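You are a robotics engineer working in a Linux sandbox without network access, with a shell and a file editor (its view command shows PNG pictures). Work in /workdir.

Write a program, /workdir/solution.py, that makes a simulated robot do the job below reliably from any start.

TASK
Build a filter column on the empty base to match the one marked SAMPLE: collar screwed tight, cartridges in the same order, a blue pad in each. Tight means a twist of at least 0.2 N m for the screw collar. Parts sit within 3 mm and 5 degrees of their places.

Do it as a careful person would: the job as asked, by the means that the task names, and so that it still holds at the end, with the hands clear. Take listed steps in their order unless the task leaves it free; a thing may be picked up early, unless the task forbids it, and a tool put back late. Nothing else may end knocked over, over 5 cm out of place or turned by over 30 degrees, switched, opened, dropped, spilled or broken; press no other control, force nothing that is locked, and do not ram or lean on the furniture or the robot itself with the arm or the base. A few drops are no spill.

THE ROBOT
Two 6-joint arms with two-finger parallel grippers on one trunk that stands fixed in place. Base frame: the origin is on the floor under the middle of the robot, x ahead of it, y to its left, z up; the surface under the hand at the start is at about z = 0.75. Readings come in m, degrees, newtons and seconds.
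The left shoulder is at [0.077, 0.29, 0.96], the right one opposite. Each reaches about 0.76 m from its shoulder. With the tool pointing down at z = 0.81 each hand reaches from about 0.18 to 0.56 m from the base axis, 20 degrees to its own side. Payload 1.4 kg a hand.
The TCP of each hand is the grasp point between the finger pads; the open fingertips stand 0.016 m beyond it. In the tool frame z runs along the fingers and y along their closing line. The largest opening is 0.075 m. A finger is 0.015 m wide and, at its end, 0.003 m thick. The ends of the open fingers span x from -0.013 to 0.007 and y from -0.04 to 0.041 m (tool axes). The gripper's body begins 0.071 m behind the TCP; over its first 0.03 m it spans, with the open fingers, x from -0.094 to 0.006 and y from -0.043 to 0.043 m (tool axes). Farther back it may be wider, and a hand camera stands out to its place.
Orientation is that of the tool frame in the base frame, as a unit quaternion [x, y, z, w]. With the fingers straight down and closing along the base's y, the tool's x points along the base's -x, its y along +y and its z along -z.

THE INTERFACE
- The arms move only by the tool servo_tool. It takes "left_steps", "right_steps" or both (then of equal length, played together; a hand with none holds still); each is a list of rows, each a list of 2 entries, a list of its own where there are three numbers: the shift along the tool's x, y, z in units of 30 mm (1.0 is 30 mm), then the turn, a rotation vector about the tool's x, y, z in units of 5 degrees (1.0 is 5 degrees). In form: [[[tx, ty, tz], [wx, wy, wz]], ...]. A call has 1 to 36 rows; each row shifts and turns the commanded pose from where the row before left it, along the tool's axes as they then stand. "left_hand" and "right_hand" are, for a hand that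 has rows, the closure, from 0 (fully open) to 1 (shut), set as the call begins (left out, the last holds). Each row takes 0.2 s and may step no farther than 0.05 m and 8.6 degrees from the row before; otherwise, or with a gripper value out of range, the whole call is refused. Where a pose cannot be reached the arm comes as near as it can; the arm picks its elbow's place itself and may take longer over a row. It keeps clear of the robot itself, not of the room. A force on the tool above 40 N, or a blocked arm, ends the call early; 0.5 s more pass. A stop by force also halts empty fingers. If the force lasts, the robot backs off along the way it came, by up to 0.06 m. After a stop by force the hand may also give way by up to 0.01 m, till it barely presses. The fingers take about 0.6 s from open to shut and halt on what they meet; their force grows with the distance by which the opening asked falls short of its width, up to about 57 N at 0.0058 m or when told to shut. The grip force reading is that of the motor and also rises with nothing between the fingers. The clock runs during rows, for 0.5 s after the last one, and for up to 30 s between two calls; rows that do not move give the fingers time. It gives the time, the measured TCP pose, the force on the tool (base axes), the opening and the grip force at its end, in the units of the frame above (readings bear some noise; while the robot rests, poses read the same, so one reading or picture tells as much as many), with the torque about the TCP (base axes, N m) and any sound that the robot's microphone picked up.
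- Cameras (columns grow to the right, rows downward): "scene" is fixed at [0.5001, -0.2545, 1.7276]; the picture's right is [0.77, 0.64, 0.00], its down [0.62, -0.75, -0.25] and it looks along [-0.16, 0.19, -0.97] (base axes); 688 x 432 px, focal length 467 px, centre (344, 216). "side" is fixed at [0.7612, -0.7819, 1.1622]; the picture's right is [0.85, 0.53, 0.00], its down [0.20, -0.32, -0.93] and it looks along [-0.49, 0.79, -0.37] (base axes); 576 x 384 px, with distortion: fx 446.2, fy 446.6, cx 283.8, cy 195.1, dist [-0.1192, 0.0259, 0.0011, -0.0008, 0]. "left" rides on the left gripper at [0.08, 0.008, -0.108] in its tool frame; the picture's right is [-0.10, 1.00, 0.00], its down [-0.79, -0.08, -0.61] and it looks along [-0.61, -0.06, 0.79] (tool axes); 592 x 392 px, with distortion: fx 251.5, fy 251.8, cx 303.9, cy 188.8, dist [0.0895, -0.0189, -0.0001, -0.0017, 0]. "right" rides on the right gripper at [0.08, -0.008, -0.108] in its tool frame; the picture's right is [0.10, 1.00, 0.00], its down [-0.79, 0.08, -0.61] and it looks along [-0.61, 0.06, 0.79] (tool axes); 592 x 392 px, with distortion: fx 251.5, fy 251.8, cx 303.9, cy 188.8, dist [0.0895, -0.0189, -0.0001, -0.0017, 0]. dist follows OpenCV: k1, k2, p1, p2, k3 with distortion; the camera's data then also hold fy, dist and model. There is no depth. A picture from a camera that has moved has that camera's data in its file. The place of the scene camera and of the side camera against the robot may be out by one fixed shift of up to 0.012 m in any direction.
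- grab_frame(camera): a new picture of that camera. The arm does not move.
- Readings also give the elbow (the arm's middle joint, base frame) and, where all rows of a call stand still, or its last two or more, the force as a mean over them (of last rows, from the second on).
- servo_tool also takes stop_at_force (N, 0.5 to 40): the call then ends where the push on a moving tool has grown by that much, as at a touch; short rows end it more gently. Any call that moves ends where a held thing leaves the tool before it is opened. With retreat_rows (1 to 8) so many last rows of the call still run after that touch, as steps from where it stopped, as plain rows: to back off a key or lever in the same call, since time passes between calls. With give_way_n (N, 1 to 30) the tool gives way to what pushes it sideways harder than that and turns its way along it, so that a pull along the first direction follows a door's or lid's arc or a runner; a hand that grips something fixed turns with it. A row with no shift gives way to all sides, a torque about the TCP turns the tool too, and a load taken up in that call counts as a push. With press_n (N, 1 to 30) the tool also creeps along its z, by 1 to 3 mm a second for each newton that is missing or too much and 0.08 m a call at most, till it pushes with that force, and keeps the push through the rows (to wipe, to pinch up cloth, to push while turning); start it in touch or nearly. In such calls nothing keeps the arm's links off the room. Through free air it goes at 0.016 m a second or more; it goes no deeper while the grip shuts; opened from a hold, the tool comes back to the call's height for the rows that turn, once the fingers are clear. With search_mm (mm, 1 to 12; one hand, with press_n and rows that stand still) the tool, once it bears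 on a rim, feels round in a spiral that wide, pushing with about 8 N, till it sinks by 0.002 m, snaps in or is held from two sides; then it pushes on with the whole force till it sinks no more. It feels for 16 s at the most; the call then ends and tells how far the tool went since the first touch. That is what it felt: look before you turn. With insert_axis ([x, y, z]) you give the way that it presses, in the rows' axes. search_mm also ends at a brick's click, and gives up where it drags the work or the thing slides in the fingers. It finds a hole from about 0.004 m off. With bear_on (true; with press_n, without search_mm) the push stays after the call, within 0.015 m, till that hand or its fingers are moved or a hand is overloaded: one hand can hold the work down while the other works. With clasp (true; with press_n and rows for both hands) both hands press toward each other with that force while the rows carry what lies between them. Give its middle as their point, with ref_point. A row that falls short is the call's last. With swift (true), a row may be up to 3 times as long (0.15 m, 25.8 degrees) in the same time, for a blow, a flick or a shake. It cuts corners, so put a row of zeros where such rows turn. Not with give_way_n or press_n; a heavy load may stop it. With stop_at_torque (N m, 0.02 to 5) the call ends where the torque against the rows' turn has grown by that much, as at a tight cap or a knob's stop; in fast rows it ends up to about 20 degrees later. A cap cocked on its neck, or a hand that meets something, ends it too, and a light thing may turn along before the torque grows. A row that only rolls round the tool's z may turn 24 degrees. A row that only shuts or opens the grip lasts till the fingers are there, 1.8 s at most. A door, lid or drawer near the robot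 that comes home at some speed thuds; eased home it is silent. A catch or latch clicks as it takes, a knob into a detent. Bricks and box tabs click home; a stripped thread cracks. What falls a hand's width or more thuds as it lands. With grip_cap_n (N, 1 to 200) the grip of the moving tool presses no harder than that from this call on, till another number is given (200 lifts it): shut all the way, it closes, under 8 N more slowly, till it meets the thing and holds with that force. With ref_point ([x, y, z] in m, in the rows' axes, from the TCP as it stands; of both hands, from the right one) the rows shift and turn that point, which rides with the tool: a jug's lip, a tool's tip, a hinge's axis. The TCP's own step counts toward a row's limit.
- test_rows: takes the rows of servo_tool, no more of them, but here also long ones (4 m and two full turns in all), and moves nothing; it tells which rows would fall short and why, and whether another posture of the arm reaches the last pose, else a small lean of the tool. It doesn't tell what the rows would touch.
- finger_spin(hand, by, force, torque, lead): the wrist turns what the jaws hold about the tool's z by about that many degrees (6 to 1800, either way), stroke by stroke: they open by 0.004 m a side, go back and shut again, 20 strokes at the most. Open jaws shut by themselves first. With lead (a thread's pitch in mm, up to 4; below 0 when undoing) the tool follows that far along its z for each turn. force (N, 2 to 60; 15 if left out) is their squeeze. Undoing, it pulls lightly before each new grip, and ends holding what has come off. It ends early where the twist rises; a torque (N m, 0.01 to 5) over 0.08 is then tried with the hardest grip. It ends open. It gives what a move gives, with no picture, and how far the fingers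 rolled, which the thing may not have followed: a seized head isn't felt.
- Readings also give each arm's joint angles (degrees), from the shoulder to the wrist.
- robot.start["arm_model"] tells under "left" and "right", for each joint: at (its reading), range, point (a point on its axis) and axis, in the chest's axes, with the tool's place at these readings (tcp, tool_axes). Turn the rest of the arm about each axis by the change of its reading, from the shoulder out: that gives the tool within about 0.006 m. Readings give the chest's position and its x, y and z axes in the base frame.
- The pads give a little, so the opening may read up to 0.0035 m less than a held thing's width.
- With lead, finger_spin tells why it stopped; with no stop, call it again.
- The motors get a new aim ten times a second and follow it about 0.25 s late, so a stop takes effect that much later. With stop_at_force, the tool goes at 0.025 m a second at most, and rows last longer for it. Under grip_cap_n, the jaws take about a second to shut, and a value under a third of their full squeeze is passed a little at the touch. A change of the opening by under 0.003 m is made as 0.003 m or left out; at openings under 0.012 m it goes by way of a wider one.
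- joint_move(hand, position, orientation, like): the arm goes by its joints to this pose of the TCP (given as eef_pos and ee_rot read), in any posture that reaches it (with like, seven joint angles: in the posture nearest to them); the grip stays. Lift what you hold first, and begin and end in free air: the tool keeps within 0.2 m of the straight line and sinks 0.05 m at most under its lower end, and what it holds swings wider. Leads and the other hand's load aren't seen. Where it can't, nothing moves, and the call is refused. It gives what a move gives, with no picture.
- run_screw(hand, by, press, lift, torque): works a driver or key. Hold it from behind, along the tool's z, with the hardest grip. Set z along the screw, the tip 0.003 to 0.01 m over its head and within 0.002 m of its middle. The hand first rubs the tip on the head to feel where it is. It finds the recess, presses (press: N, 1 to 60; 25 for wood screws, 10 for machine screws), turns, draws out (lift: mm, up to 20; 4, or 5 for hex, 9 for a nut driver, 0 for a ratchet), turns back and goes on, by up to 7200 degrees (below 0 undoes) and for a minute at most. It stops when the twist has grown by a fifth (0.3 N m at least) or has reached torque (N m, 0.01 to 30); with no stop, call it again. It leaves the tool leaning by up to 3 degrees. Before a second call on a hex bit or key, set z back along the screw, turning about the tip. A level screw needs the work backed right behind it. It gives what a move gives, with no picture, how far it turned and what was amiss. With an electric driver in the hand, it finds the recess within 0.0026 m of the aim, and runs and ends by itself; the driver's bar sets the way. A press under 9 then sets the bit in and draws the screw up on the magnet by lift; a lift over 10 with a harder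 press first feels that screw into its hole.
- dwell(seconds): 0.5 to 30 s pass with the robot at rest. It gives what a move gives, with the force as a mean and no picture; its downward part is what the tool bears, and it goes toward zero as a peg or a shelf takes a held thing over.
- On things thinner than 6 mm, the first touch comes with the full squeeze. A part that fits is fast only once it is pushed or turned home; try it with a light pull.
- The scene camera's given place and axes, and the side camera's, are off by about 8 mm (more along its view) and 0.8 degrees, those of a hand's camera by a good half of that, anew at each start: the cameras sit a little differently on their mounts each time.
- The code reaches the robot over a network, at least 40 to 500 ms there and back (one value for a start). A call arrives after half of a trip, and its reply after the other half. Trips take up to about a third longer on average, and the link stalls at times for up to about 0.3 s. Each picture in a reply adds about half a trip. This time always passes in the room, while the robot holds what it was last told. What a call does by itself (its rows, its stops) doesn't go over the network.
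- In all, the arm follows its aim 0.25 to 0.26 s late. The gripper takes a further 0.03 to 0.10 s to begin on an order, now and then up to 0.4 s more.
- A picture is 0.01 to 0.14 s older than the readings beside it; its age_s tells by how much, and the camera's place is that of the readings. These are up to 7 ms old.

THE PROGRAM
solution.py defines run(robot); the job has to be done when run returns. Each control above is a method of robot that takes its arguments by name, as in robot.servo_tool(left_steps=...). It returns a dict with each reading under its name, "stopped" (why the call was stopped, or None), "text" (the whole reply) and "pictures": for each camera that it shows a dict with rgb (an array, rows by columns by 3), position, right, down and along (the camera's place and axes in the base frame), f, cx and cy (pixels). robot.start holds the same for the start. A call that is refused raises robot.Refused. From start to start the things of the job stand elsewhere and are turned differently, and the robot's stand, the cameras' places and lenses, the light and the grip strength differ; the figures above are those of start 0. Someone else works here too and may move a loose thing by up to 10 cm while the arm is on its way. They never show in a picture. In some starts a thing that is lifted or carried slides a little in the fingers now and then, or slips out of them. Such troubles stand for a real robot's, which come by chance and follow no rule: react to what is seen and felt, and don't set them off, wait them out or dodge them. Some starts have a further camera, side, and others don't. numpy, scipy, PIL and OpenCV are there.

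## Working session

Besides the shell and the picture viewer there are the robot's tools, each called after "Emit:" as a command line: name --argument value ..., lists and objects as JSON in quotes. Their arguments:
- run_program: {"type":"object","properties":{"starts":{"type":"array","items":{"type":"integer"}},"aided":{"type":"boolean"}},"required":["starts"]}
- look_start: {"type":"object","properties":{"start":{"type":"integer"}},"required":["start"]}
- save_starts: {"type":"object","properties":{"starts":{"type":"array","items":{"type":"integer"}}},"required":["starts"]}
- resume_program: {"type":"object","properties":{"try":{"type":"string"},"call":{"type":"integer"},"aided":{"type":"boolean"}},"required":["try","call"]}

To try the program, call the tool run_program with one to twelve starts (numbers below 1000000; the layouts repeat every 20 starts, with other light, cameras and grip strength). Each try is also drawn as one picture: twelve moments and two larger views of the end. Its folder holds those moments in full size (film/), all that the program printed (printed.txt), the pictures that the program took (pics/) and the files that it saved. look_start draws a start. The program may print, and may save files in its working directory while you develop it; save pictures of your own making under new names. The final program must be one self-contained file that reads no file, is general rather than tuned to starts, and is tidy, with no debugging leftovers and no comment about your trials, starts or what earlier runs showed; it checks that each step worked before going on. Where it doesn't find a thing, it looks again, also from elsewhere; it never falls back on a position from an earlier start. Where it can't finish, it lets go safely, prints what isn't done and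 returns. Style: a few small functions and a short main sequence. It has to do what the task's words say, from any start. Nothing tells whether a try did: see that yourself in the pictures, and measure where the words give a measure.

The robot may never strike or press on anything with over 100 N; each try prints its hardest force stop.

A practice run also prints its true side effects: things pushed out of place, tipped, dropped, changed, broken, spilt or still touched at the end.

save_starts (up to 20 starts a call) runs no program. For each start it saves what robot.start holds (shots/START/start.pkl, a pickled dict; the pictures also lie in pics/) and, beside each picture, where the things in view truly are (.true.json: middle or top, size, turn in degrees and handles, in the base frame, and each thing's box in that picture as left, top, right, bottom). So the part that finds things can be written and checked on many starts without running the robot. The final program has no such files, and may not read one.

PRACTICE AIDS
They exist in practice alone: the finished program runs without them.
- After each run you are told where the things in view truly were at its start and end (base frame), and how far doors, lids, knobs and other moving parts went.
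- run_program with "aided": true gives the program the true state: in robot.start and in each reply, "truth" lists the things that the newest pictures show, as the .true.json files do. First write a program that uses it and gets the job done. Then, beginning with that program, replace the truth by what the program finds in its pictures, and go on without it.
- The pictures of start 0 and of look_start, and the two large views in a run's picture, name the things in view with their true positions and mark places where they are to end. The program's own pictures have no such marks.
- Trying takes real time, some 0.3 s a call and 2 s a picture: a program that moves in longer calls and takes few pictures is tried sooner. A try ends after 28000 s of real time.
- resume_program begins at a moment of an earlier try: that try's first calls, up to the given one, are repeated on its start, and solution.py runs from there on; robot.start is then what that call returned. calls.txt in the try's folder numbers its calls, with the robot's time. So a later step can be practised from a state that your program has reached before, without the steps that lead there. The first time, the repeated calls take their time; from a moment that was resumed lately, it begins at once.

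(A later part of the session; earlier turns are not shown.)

```bash
cd /workdir/runs/; cat 012*/notes.txt | sed 's/  */ /g'
```

```text
[11] d.8 2/2 first [5.46 1.09 5.32] rms [3.17 2.1 3.26] lag [0.34 0.99 1.55 0.92 0.63 0.7 ] sd [0.2 0.27 0.44 0.34 0.12 0.1 ]
[19] d.8 2/4 first [0.24 0.09 1.78] rms [1.44 0.93 1.07] lag [0.33 1.42 0.93 0.99 0.52 0.67] sd [0.07 0.27 0.49 0.3 0.12 0.06]
[27] d.5 2/3 first [-0.38 0.29 0.56] rms [2.19 0.71 2.99] lag [0.38 1.41 0.36 1.14 0.6 0.72] sd [0.07 0.42 0.46 0.18 0.08 0.13]
[35] d1.2 3/4 first [1.97 0.39 1.68] rms [1.68 1.59 1.79] lag [0.32 1.54 0.41 1.21 0.67 0.7 ] sd [0.16 0.21 0.36 0.15 0.14 0.2 ]
[36] centred [-0.01 0.21 -0.03 0.35 0.03 0.12]
[37] down [-0.05 0.01 0.05 -0.06 -0.02 -0.02] 1.6379199891092087
[38] down [-0.07 0.57 -0.03 0.06 -0.09 0.04] 1.5659926871997938
[39] down [-0.01 0.53 0.01 0.03 0. -0.04] 1.5353084751321
[40] down [-0.05 0.54 -0.09 0.07 -0.06 -0.05] 1.496680796043994
[41] down [ 0.13 0.71 -0.05 0.02 0.07 0.1 ] 1.2873982663567223
[50] d.8 2/2 first [-0.23 -2.04 -2.62] rms [1.64 1.03 3.8 ] lag [0.41 1.4 0.97 0.94 0.71 0.72] sd [0.12 0.27 0.73 0.26 0.15 0.14]
[58] d.8 2/4 first [ 1.9 -1.55 1.46] rms [1. 1.46 3.13] lag [0.37 1.6 0.48 1.12 0.66 0.7 ] sd [0.18 0.28 0.34 0.17 0.19 0.1 ]
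[66] d.5 2/3 first [ 0.01 -1.44 1.15] rms [0.83 0.51 1.65] lag [0.41 1.71 0.42 1.17 0.65 0.69] sd [0.08 0.25 0.36 0.22 0.12 0.09]
[74] d1.2 3/4 first [ 0.98 -0.74 0.24] rms [1.48 1.24 1.57] lag [0.25 1.85 0.01 1.35 0.49 0.57] sd [0.1 0.43 0.54 0.28 0.11 0.19]
[75] centred [0.03 0.04 0.38 0.07 0.11 0.23]
[76] down [-0.01 0.07 0.7 -0.14 0. -0.04] 2.294539815861772
[77] down [ 0. 1.05 -0.14 0.09 0.03 0.03] 1.7407368981470817
[78] down [-0.07 0.36 -0.05 0.07 -0.03 0.05] 1.8832094225416849
[79] down [-0.08 0.28 0.07 -0.04 -0.12 -0.12] 2.106218692922554
[80] down [ 0.08 0.82 -0.09 0.08 0.07 0.06] 1.7906555146868344
[89] d.8 2/2 first [ 2.92 -1.47 5.89] rms [1.35 1.1 1.58] lag [0.84 1.04 0.28 1.24 0.85 1.13] sd [0.18 0.29 0.27 0.39 0.09 0.14]
[97] d.8 2/4 first [ 4.15 -1.61 4.48] rms [1.14 0.76 1.45] lag [0.58 1.05 0.29 1.18 0.77 0.86] sd [0.16 0.24 0.18 0.2 0.11 0.08]
[105] d.5 2/3 first [ 4.42 -0.34 3.56] rms [0.92 0.43 1.74] lag [0.36 0.83 0.45 1.19 0.66 0.73] sd [0.1 0.28 0.12 0.07 0.17 0.14]
[113] d1.2 3/4 first [ 1.78 -2.24 4.41] rms [1.02 0.65 0.79] lag [0.66 0.78 0.56 1.22 0.74 1.02] sd [0.13 0.17 0.29 0.18 0.11 0.1 ]
[114] centred [-0.27 0.04 0.01 0.07 -0.09 -0.01]
[115] down [-0.04 0.34 -0.05 0.02 -0. -0.07] 0.8240139423732078
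[116] down [ 0.19 0.43 0.02 -0.04 0.09 0.08] 0.894090418295059
[117] down [ 0.04 0.34 -0.01 0.04 -0.01 0.02] 1.0508702931023457
[118] down [-0.16 0.66 0. 0.03 -0.1 -0.01] 0.887861249401523
[119] down [ 0.21 0.4 -0. 0.04 0.07 -0.02] 0.9874675837259187
```

```bash
cd /workdir/dev; ls -la; wc -l *.py; cat mk.sh; cat core.py
```

```text
total 192
drwxr-xr-x 2 agent agent  4096 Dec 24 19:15 .
drwxr-xr-x 8 agent agent  4096 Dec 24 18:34 ..
-rw-r--r-- 1 agent agent   509 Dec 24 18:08 an1.py
-rw-r--r-- 1 agent agent  1060 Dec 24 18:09 an2.py
-rw-r--r-- 1 agent agent  2290 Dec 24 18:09 an3.py
-rw-r--r-- 1 agent agent  2369 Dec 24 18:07 cloth0.py
-rw-r--r-- 1 agent agent  3249 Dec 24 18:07 cloth1.py
-rw-r--r-- 1 agent agent 22632 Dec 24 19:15 core.py
-rw-r--r-- 1 agent agent   738 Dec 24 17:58 e1.py
-rw-r--r-- 1 agent agent  1625 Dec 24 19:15 e10.py
-rw-r--r-- 1 agent agent  1145 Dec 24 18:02 e2.py
-rw-r--r-- 1 agent agent  3432 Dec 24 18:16 e3.py
-rw-r--r-- 1 agent agent  2545 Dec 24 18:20 e4.py
-rw-r--r-- 1 agent agent  2820 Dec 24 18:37 e6.py
-rw-r--r-- 1 agent agent  3955 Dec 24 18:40 e7.py
-rw-r--r-- 1 agent agent  2061 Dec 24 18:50 e8.py
-rw-r--r-- 1 agent agent  3597 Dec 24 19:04 e9.py
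-rw-r--r-- 1 agent agent  4514 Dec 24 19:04 fit.py
-rw-r--r-- 1 agent agent  1165 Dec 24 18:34 harness.py
-rw-r--r-- 1 agent agent  1093 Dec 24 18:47 joints.py
-rw-r--r-- 1 agent agent  4150 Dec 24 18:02 lib0.py
-rw-r--r-- 1 agent agent  1525 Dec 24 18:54 meas.py
-rwxr-xr-x 1 agent agent   257 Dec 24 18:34 mk.sh
-rw-r--r-- 1 agent agent   825 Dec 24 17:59 mont.py
-rw-r--r-- 1 agent agent  4276 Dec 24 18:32 plan.py
-rw-r--r-- 1 agent agent  1260 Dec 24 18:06 plot.py
-rw-r--r-- 1 agent agent   561 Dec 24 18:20 replay.py
-rw-r--r-- 1 agent agent  2567 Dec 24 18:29 ringmap.py
-rw-r--r-- 1 agent agent   638 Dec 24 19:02 t1.py
-rw-r--r-- 1 agent agent   970 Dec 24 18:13 t_core.py
-rw-r--r-- 1 agent agent  1184 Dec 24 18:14 t_core2.py
-rw-r--r-- 1 agent agent   897 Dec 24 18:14 t_core3.py
-rw-r--r-- 1 agent agent  1407 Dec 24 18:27 t_fit.py
-rw-r--r-- 1 agent agent   634 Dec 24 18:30 t_grip.py
-rw-r--r-- 1 agent agent  1392 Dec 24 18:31 t_mount.py
-rw-r--r-- 1 agent agent  1217 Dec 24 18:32 t_reach.py
-rw-r--r-- 1 agent agent  1035 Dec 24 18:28 t_ring.py
-rw-r--r-- 1 agent agent   891 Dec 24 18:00 vis0.py
-rw-r--r-- 1 agent agent  6167 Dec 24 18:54 x0.py
    6 an1.py
   24 an2.py
   31 an3.py
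   42 cloth0.py
   62 cloth1.py
  463 core.py
   12 e1.py
   20 e10.py
   24 e2.py
   43 e3.py
   35 e4.py
   37 e6.py
   52 e7.py
   28 e8.py
   48 e9.py
   74 fit.py
   27 harness.py
   23 joints.py
   78 lib0.py
   23 meas.py
   15 mont.py
   82 plan.py
   20 plot.py
   16 replay.py
   38 ringmap.py
    7 t1.py
   18 t_core.py
   24 t_core2.py
   14 t_core3.py
   20 t_fit.py
   12 t_grip.py
   29 t_mount.py
   18 t_reach.py
   14 t_ring.py
   17 vis0.py
   83 x0.py
 1579 total
#!/bin/bash
# mk.sh files... : joins dev files into solution.py
cd /workdir/dev; cat "$@" | grep -v -E '^from (core|fit|plan|act|find|job) import' > ../solution.py
[ -n "$RES" ] && echo "RESUME=($RES)" >> ../solution.py
python3 -m py_compile ../solution.py
import cv2
import numpy as np
from scipy.spatial import cKDTree
from scipy.spatial.transform import Rotation

TABLE = 0.75
HANDS = ("right", "left")
UP = np.array([0.0, 0.0, 1.0])
STILL = [[0, 0, 0], [0, 0, 0]]


class Trouble(Exception):
    """A step that could not be done."""


# ---------------------------------------------------------------- geometry

def turn(vector):
    return Rotation.from_rotvec(vector).as_matrix()


def turn_of(matrix):
    return Rotation.from_matrix(matrix.reshape(-1, 3, 3)).as_rotvec().reshape(matrix.shape[:-1])


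def pose(rotation=np.eye(3), position=(0, 0, 0)):
    T = np.eye(4)
    T[:3, :3], T[:3, 3] = rotation, position
    return T


def apply(T, points):
    return points @ np.swapaxes(T[..., :3, :3], -1, -2) + (T[:3, 3] if T.ndim == 2 else T[..., None, :3, 3])


def nudged(T, change):
    """T shifted by change[:3] and turned about its own origin by change[3:], in base axes."""
    return pose(turn(change[3:]) @ T[:3, :3], T[:3, 3] + change[:3])


def raised(T, height):
    return pose(T[:3, :3], T[:3, 3] + height * UP)


def offset(T, start):
    """The change that takes start to T."""
    relative = T[..., :3, :3] @ np.swapaxes(start[..., :3, :3], -1, -2)
    return np.concatenate([T[..., :3, 3] - start[..., :3, 3], turn_of(relative)], -1)


def cross_matrix(v):
    return np.cross(np.eye(3), v[..., None, :])


def tool_axes(yaw, pitch):
    """Fingers down, leaning by pitch toward the heading yaw (degrees); they close level."""
    return turn(np.radians([0, 0, yaw])) @ turn(np.radians([0, -pitch, 0])) @ np.diag([-1.0, 1.0, -1.0])


def peak_shift(before, at, after):
    return 0.5 * (after - before) / np.maximum(2 * at - after - before, 1e-9)


# ---------------------------------------------------------------- pictures

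class View:
    """A picture and the pose of its camera (x right, y down, z along)."""

    def __init__(self, picture):
        self.rgb = np.ascontiguousarray(picture["rgb"])
        axes = np.array([picture["right"], picture["down"], picture["along"]]).T
        self.given = self.T = pose(Rotation.from_matrix(axes).as_matrix(), picture["position"])
        self.f = np.array([picture["f"], picture.get("fy", picture["f"])], float)
        self.centre = np.array([picture["cx"], picture["cy"]], float)
        self.dist = np.array(picture.get("dist", np.zeros(5)), float)
        self.edges, self.shown = {}, np.ones(self.rgb.shape[:2], np.float32)

    def hide(self, points):
        """Leaves out the part of the picture that the hull of these points covers."""
        cv2.fillConvexPoly(self.shown, cv2.convexHull(self.project(points).round().astype(np.int32)), 0)

    def project(self, points):
        """Pixels of points; those behind or far beside the camera land outside the picture."""
        local = (points - self.T[:3, 3]) @ self.T[:3, :3]
        x, y = (np.clip(local[..., i] / np.maximum(local[..., 2], 1e-4), -1.4, 1.4) for i in (0, 1))
        k1, k2, p1, p2, k3 = self.dist
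        r2 = x * x + y * y
        gain = 1 + r2 * (k1 + r2 * (k2 + r2 * k3))
        bent = [x * gain + 2 * p1 * x * y + p2 * (r2 + 2 * x * x), y * gain + p1 * (r2 + 2 * y * y) + 2 * p2 * x * y]
        return np.stack(bent, -1) * self.f + self.centre

    def rays(self, pixels):
        normal = ((pixels - self.centre) / self.f).reshape(-1, 1, 2)
        straight = cv2.undistortPointsIter(normal, np.eye(3), self.dist, None, None, (3, 20, 1e-7))[:, 0]
        return np.c_[straight, np.ones(len(straight))]

    def inside(self, pixels, margin=1):
        return ((pixels > margin) & (pixels < np.array(self.rgb.shape[1::-1]) - 1 - margin)).all(-1)


def sample(image, pixels):
    flat = pixels.reshape(-1, pixels.shape[-2], 2).astype(np.float32)
    parts = [cv2.remap(image, flat[i:i + 30000], None, cv2.INTER_LINEAR) for i in range(0, len(flat), 30000)]
    return np.concatenate(parts).reshape(pixels.shape[:-1] + image.shape[2:])


def on_table(T, rays, height=TABLE):
    way = rays @ T[:3, :3].T
    return T[:3, 3] + way * ((height - T[2, 3]) / np.minimum(way[:, 2:], -1e-3))


def cloth_corners(view, reach):
    """Rays to the points where the triangles of the table cloth meet, found in a view from straight above."""
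    step = 0.0012
    low = np.maximum(view.T[:2, 3] - reach, [0.2, -0.9])
    high = np.minimum(view.T[:2, 3] + reach, [1.1, 0.6])
    x, y = np.meshgrid(np.arange(low[0], high[0], step), np.arange(low[1], high[1], step), indexing="ij")
    pixels = view.project(np.stack([x, y, np.full_like(x, TABLE)], -1))
    grey = sample(cv2.cvtColor(view.rgb, cv2.COLOR_RGB2GRAY).astype(np.float32), pixels)
    seen = cv2.erode(view.inside(pixels).astype(np.uint8), np.ones((15, 15)), borderValue=0) > 0
    u, v = np.mgrid[-11:12, -11:12]
    ring = (u * u + v * v) * np.exp(-(u * u + v * v) / 28.0)
    ring, angle = ring / ring.sum(), 3 * np.arctan2(u, v)
    mean, square, cos, sin = (cv2.filter2D(image, -1, kernel) for image, kernel in (
        (grey, ring), (grey * grey, ring), (grey, ring * np.cos(angle)), (grey, ring * np.sin(angle))))
    score = 2 * (cos ** 2 + sin ** 2) / (np.maximum(square - mean ** 2, 0) + 25)
    i, j = np.nonzero(seen & (score > 0.6) & (score == cv2.dilate(score, np.ones((9, 9)))))
    if not len(i):
        return np.zeros((0, 3))
    points = np.c_[x[i, j] + step * peak_shift(score[i - 1, j], score[i, j], score[i + 1, j]),
                   y[i, j] + step * peak_shift(score[i, j - 1], score[i, j], score[i, j + 1]), np.full(len(i), TABLE)]
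    local = apply(np.linalg.inv(view.T), points)
    return local / local[:, 2:]


def corner_errors(T, rays, points):
    """Misfit of rays and table points in units of its noise, and its derivatives by the camera's pose."""
    way = points - T[:3, 3]
    local = way @ T[:3, :3]
    normal = local[:, :2] / local[:, 2:]
    slope = np.concatenate([np.tile(np.eye(2), (len(way), 1, 1)), -normal[..., None]], 2) / local[:, 2, None, None]
    slope = slope @ T[:3, :3].T
    noise = 0.0003 ** 2 * slope[..., :2] @ np.swapaxes(slope[..., :2], 1, 2) + 0.0006 ** 2 * np.eye(2)
    whiten = np.linalg.inv(np.linalg.cholesky(noise))
    error = (whiten @ (normal - rays[:, :2])[..., None])[..., 0]
    return error, whiten @ np.concatenate([-slope, slope @ cross_matrix(way)], 2)


def softened(error, slope):
    """Errors and derivatives as flat least squares terms, with little weight on outliers."""
    weight = 1 / np.sqrt(1 + (error ** 2).sum(1) / 4)
    return (error * weight[:, None]).ravel(), (slope * weight[:, None, None]).reshape(-1, slope.shape[-1])


def match_corners(guess, spread, rays, corners):
    """Pairs rays with the map's corners. The cloth repeats, but its waviness tells the repeats apart."""
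    tree, prior, hits = cKDTree(corners), np.linalg.inv(spread), on_table(guess, rays)
    company = (np.minimum(cKDTree(hits).query_ball_point(hits, 0.045, return_length=True), 7)
               + 0.6 * np.minimum(tree.query_ball_point(hits, 0.06, return_length=True), 14))
    seed = np.argmin(np.linalg.norm(hits - guess[:3, 3], axis=1) - 0.03 * company)
    order = np.argsort(np.linalg.norm(hits - hits[seed], axis=1))
    vague = np.sqrt(np.diag(spread)[:3].max()) > 0.004 or np.sqrt(np.diag(spread)[3:].max()) > 0.015

    def improved(T, i, j, soft=True):
        for _ in range(2):
            error, slope = corner_errors(T, rays[i], corners[j])
            error, slope = softened(error, slope) if soft else (error.ravel(), slope.reshape(-1, 6))
            T = nudged(T, -np.linalg.solve(slope.T @ slope + prior, slope.T @ error + prior @ offset(T, guess)))
        return T

    found = []
    for start in tree.query_ball_point(hits[seed], 0.07) if vague else [None]:
        T = guess if start is None else improved(guess, [seed], [start], soft=False)
        for count in (5, 9, 16, 30, 60, 120, 999, 999):
            distance, j = tree.query(on_table(T, rays[order[:count]]))
            i, j = order[:count][distance < 0.008], j[distance < 0.008]
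            T = improved(T, i, j) if len(i) > 1 else T
        if len(i) >= 10:
            found.append((np.exp(-(corner_errors(T, rays[i], corners[j])[0] ** 2).sum(1) / 4).sum(), T, i, j))
    if not found:
        return None
    score, T, i, j = max(found, key=lambda entry: entry[0])
    rivals = [other[0] for other in found if np.linalg.norm(other[1][:3, 3] - T[:3, 3]) > 0.01]
    return (T, i, j) if score > max(0.55 * len(i), 1.35 * max(rivals, default=0)) else None


class Calibration:
    """A Kalman filter over the errors of the scene camera and of both arms, fed by sights of the cloth."""

    SLACK = np.array([0.0005] * 3 + [0.0015] * 3)
    DOUBT = np.diag([0.01] * 3 + [0.04] * 3) ** 2

    def __init__(self):
        arm = np.r_[np.radians([0.6, 0.8, 0.8, 2.5, 2.5, 2.5]),            # joint zeros
                    [0.002] * 3, np.radians([1.0, 1.0, 0.3]),               # the arm's foot
                    np.radians([0.0, 0.1, 0.1, 0.5, 0.5, 0.5]) + 1e-6,      # sag for each N m
                    np.radians([0.15] * 6),                                 # play
                    [0.004] * 3, np.radians([0.5] * 3)]                     # camera mount
        self.x = np.zeros(66)
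        self.spread = np.diag(np.r_[[0.012] * 3, np.radians([1.0] * 3), arm, arm] ** 2)
        self.slot = {"right": slice(6, 36), "left": slice(36, 66)}
        self.scene = self.rays = None

    def map_from(self, scene):
        self.scene, self.rays = scene, cloth_corners(scene, 1.0)

    def scene_pose(self, change=0):
        return nudged(self.scene.given, self.x[:6] + change)

    def absorb(self, design, error, gate=np.inf):
        """The update for whitened errors that change with x by design, unless they are beyond belief."""
        weight = np.linalg.inv(design @ self.spread @ design.T + np.eye(len(error)))
        self.surprise = error @ weight @ error
        if error @ weight @ error > gate:
            return False
        gain = self.spread @ design.T @ weight
        self.x -= gain @ error
        self.spread = self.spread - gain @ design @ self.spread
        self.spread = (self.spread + self.spread.T) / 2
        return True

    def fix_map(self):
        self.absorb(np.eye(6, 66) * 1e5, np.zeros(6))

    def locate(self, arm, view):
        """Sets the true pose of a hand camera's view and learns from it. False if the cloth did not tell."""
        view.T, by_arm = arm.camera_pose(view)
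        design = np.zeros((12, 66))
        design[:6, self.slot[arm.name]], design[6:, :6] = by_arm, np.eye(6)
        slack = np.diag(self.SLACK ** 2)
        rays = cloth_corners(view, min(0.7, 4 * (view.T[2, 3] - TABLE)))
        corners = on_table(self.scene_pose(), self.rays)
        spread = design[:6] @ self.spread @ design[:6].T + 4 * slack + self.spread[:6, :6]
        if len(rays) < 10:
            return False
        match = match_corners(view.T, spread, rays, corners) or match_corners(view.T, spread + self.DOUBT, rays, corners)
        if match is None:
            return False
        T, i, j = match
        error, slope = corner_errors(T, rays[i], corners[j])
        moves = np.stack([on_table(self.scene_pose(1e-4 * e), self.rays[j]) - corners[j] for e in np.eye(6)], -1) / 1e-4
        error, slope = softened(error, np.concatenate([slope, -slope[..., :3] @ moves], 2))
        basis, slope = np.linalg.qr(slope)
        error = basis.T @ error - slope[:, :6] @ offset(T, view.T)
        whiten = np.linalg.inv(np.linalg.cholesky(np.eye(12) + slope[:, :6] @ slack @ slope[:, :6].T))
        before = self.x.copy()
        if not self.absorb(whiten @ slope @ design, whiten @ error, gate=60):
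            view.T = T
            return True
        change = design @ (self.x - before)
        rest = -slack @ slope[:, :6].T @ whiten.T @ whiten @ (error + slope @ change)
        view.T = nudged(view.T, change[:6] + rest)
        return True


# ---------------------------------------------------------------- arms

class Arm:
    """One arm. Joint vectors q are true angles; `aim` and `reading` are angles as the motors count them."""

    JOINTS = [0, 1, 3, 4, 5, 6]
    FRICTION = np.radians([0.3, 1.3, 1.1, 0.8, 0.55, 0.55])
    STIFFNESS = np.array([80, 80, 80, 10, 10, 10])

    def __init__(self, robot, name, calibration):
        self.robot, self.name, self.calibration = robot, name, calibration
        start, model = robot.start, robot.start["arm_model"][name]
        chest = pose(Rotation.from_matrix(np.array(start["chest axes"]).T).as_matrix(), start["chest position"])
        self.axes = np.array(model["axis"])[self.JOINTS] @ chest[:3, :3].T
        self.axes /= np.linalg.norm(self.axes, axis=1, keepdims=True)
        self.points = apply(chest, np.array(model["point"])[self.JOINTS])
        self.home = np.radians(model["at"])[self.JOINTS]
        self.limits = np.radians(model["range"])[self.JOINTS].T
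        self.tool = chest @ pose(Rotation.from_matrix(np.array(model["tool_axes"]).T).as_matrix(), model["tcp"])
        self.reading = self.aim = self.home
        self.strain, self.rest = np.zeros(6), np.eye(4)
        self.take(start)
        self.mount = np.linalg.inv(self.tool) @ View(start["pictures"][name]).given

    # kinematics

    def forward(self, q):
        """The tool's pose, its Jacobian and a point on each joint's axis."""
        T, axes, points = np.broadcast_to(np.eye(4), q.shape[:-1] + (4, 4)), [], []
        for i, (axis, point) in enumerate(zip(self.axes, self.points)):
            axes.append(T[..., :3, :3] @ axis)
            points.append(T[..., :3, :3] @ point + T[..., :3, 3])
            twist, angle = np.zeros((4, 4)), (q[..., i] - self.home[i])[..., None, None]
            twist[:3, :3], twist[:3, 3] = cross_matrix(axis), np.cross(point, axis)
            T = T @ (np.eye(4) + np.sin(angle) * twist + (1 - np.cos(angle)) * twist @ twist)
        T, axes, points = T @ self.tool, np.stack(axes, -2), np.stack(points, -2)
        jacobian = np.concatenate([np.cross(axes, T[..., None, :3, 3] - points), axes], -1)
        return T, np.swapaxes(jacobian, -1, -2), points

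    def inverse(self, T, q):
        """Joint angles for the poses T, and whether they reach them."""
        q, weight = np.broadcast_to(q, T.shape[:-2] + (6,)), np.array([1, 1, 1, 0.2, 0.2, 0.2])
        for _ in range(20):
            reached, jacobian, _ = self.forward(q)
            error, jacobian = offset(T, reached) * weight, jacobian * weight[:, None]
            if np.abs(error).max() < 1e-6:
                break
            across = np.swapaxes(jacobian, -1, -2)
            step = np.linalg.solve(across @ jacobian + 1e-5 * np.eye(6), across @ error[..., None])[..., 0]
            q = np.clip(q + step / np.maximum(1, np.abs(step).max(-1, keepdims=True) / 0.4), *self.limits)
        return q, np.abs(error).max(-1) < 2e-4

    # the calibrated model

    @property
    def errors(self):
        return self.calibration.x[self.calibration.slot[self.name]].reshape(5, 6)

    def foot(self):
        return self.rest @ nudged(pose(position=self.points[0]), self.errors[1]) @ pose(position=-self.points[0])

    def weight_torque(self, q):
        T, jacobian, p = self.forward(q)
        masses = ((1.4, (p[..., 1, :] + p[..., 2, :]) / 2, 2), (1.0, (p[..., 2, :] + p[..., 3, :]) / 2, 3),
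                  (0.7, p[..., 4, :], 4), (0.9, (T @ [-0.044, 0, -0.11, 1])[..., :3], 6))
        axes = np.swapaxes(jacobian[..., 3:, :], -1, -2)
        return sum((np.cross(at[..., None, :] - p, -9.81 * kg * UP) * axes).sum(-1) * (np.arange(6) < carriers)
                   for kg, at, carriers in masses)

    def bend(self, q, drive):
        """True angles less read ones; drive is the way each joint was last pushed."""
        return self.errors[0] + self.errors[2] * self.weight_torque(q) + self.errors[3] * drive

    @property
    def drive(self):
        return np.tanh(2 * (self.aim - self.reading) / self.FRICTION)

    @property
    def q(self):
        return self.reading + self.bend(self.reading, self.drive)

    def pose_at(self, q):
        return self.foot() @ self.forward(q)[0]

    def joints_for(self, T, q):
        return self.inverse(np.linalg.inv(self.foot()) @ T, q)

    @property
    def T(self):
        return self.pose_at(self.q)

    @property
    def lens(self):
        """The camera's true pose in the tool frame."""
        return nudged(self.mount, self.errors[4])

    def camera_pose(self, view):
        """The expected pose of the camera that took the view, and its derivatives by this arm's errors."""
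        reading = self.inverse(view.given @ np.linalg.inv(self.mount), self.reading)[0]
        tool, jacobian, _ = self.forward(reading + self.bend(reading, self.drive))
        T = self.foot() @ tool @ self.lens

        def lever(origin):
            return np.block([[np.eye(3), cross_matrix(origin - T[:3, 3])], [np.zeros((3, 3)), np.eye(3)]])

        joints = lever((self.foot() @ tool)[:3, 3]) @ np.kron(np.eye(2), self.foot()[:3, :3]) @ jacobian
        return T, np.hstack([joints, lever(self.points[0]), joints * self.weight_torque(reading), joints * self.drive,
                             np.kron(np.eye(2), (self.foot() @ tool)[:3, :3])])

    # the controls

    def take(self, reply):
        self.reply = reply
        T = pose(Rotation.from_quat(reply[self.name + "_ee_rot"]).as_matrix(), reply[self.name + "_eef_pos"])
        angles = np.radians(reply[self.name + "_joint angles"])[self.JOINTS]
        reached, slope, _ = self.forward(angles)
        weight = np.array([20, 20, 20, 1, 1, 1])
        self.reading = angles + np.linalg.solve(slope.T * weight @ slope + np.eye(6), slope.T * weight @ offset(T, reached))
        self.gap = reply[self.name + "_finger_gap"]

    def rows(self, aims):
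        T = self.forward(np.vstack([self.aim, aims]))[0]
        steps = np.linalg.inv(T[:-1]) @ T[1:]
        return np.stack([steps[:, :3, 3] / 0.03, np.degrees(turn_of(steps[:, :3, :3])) / 5], 1).tolist()

    def send(self, aims, opening=None, **options):
        """Plays motor aims as rows; returns why it stopped early, if it did."""
        if opening is not None:
            options[self.name + "_hand"] = float(np.clip(1 - opening / 0.075, 0, 1))
        for first in range(0, len(aims), 36):
            part = np.asarray(aims[first:first + 36])
            self.take(self.robot.servo_tool(**{self.name + "_steps": self.rows(part)}, **options))
            self.aim = part[-1]
            if self.reply["stopped"]:
                self.aim, self.strain = self.reading, np.zeros(6)
                return self.reply["stopped"]
        return None

    def aims_for(self, path, share=0.7):
        """Motor aims for a path of true angles: each joint is led by as much as its friction holds it back."""
        path, lead, aims = np.asarray(path), self.aim - self.strain - self.reading, []
        lead = np.clip(lead, -1.5 * self.FRICTION, 1.5 * self.FRICTION)
        for step in np.diff(np.vstack([self.q, path]), axis=0):
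            lead = np.where(np.abs(step) > np.radians(0.04), np.sign(step) * np.maximum(
                share * self.FRICTION, np.sign(step) * lead), lead)
            aims.append(lead)
        aims = np.array(aims)
        return path - self.bend(path, np.tanh(2 * aims / self.FRICTION)) + aims

    def sweep(self, goal, start=None, pace=1.0):
        """A path that is straight in joint space, easing in and out."""
        start = self.q if start is None else start
        T = self.forward(np.linspace(start, goal, 9))[0]
        steps = offset(T[1:], T[:-1])
        length = 8 * max(np.linalg.norm(steps[:, :3], axis=1).max() / 0.04, np.linalg.norm(steps[:, 3:], axis=1).max() / 0.1)
        share = np.linspace(0, 1, int(1.5 * length / pace) + 3)[1:, None]
        return start + (goal - start) * share ** 2 * (3 - 2 * share)

    def line(self, T, step=0.01, start=None):
        """A path that takes the tool straight to T, or None."""
        start = self.q if start is None else start
        here = self.pose_at(start)
        change = offset(T, here)
        count = int(max(np.linalg.norm(change[:3]) / step, np.linalg.norm(change[3:]) / (4 * step))) + 1
        path, reached = self.joints_for(np.array([nudged(here, change * k / count) for k in range(1, count + 1)]), start)
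        return path if reached.all() else None

    def follow(self, path, opening=None):
        return self.send(self.aims_for(path), opening)

    def jacobian_at(self, point, q):
        """How a point of the tool and the tool's turn follow the joints."""
        T, jacobian, _ = self.forward(q)
        lever = cross_matrix(T[..., :3, :3] @ point)
        return np.concatenate([jacobian[..., :3, :] - lever @ jacobian[..., 3:, :], jacobian[..., 3:, :]], -2)

    def steer(self, T, point):
        """One fine step that takes a point of the tool to where it is at T, mostly with the nimble wrist joints."""
        error = np.r_[apply(T, point) - apply(self.T, point), offset(T, self.T)[3:]]
        weight = 1 / np.array([0.0002, 0.0002, 0.0004, 0.02, 0.02, 0.05])
        slope = self.jacobian_at(point, self.q)
        reach = np.linalg.norm(slope[:3], axis=0) + 0.03
        lag = self.aim - self.reading
        cost = 1 / np.radians([0.1, 0.5, 0.06, 2, 2, 0.2])
        for _ in range(2):
            step = np.linalg.solve(slope.T * weight ** 2 @ slope + np.diag(cost ** 2), slope.T * weight ** 2 @ error)
            moving = np.abs(step) * reach > [0.0008, 0.0005, 0.0015, 0.0002, 0.0002, 0.0008]
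            cost = np.where(moving, cost, 1e5)
        way = np.sign(step)
        lead = np.where(way * lag > 0.6 * self.FRICTION, lag + 0.05 * way * self.FRICTION, 0.7 * way * self.FRICTION)
        aim = self.reading + np.where(moving, step + lead, np.clip(lag, -0.8 * self.FRICTION, 0.8 * self.FRICTION))
        return self.send([(self.aim + aim) / 2, aim])

    def press(self, path, point, force, share=0.8):
        """Follows a path while a point of the tool comes to bear down with force."""
        aims = self.aims_for(path, share)
        strain = -force * self.jacobian_at(point, np.asarray(path))[:, 2] / self.STIFFNESS
        ramp = np.minimum(np.arange(1, len(aims) + 1) / 4, 1)[:, None]
        strain = ramp * strain + (1 - ramp) * self.strain
        self.strain = strain[-1]
        return self.send(aims + strain)

    def look(self):
        view = View(self.robot.grab_frame(camera=self.name)["pictures"][self.name])
        self.rest = np.eye(4)
        view.located = self.calibration.locate(self, view)
        self.rest = view.T @ np.linalg.inv(self.camera_pose(view)[0])
        return view
```

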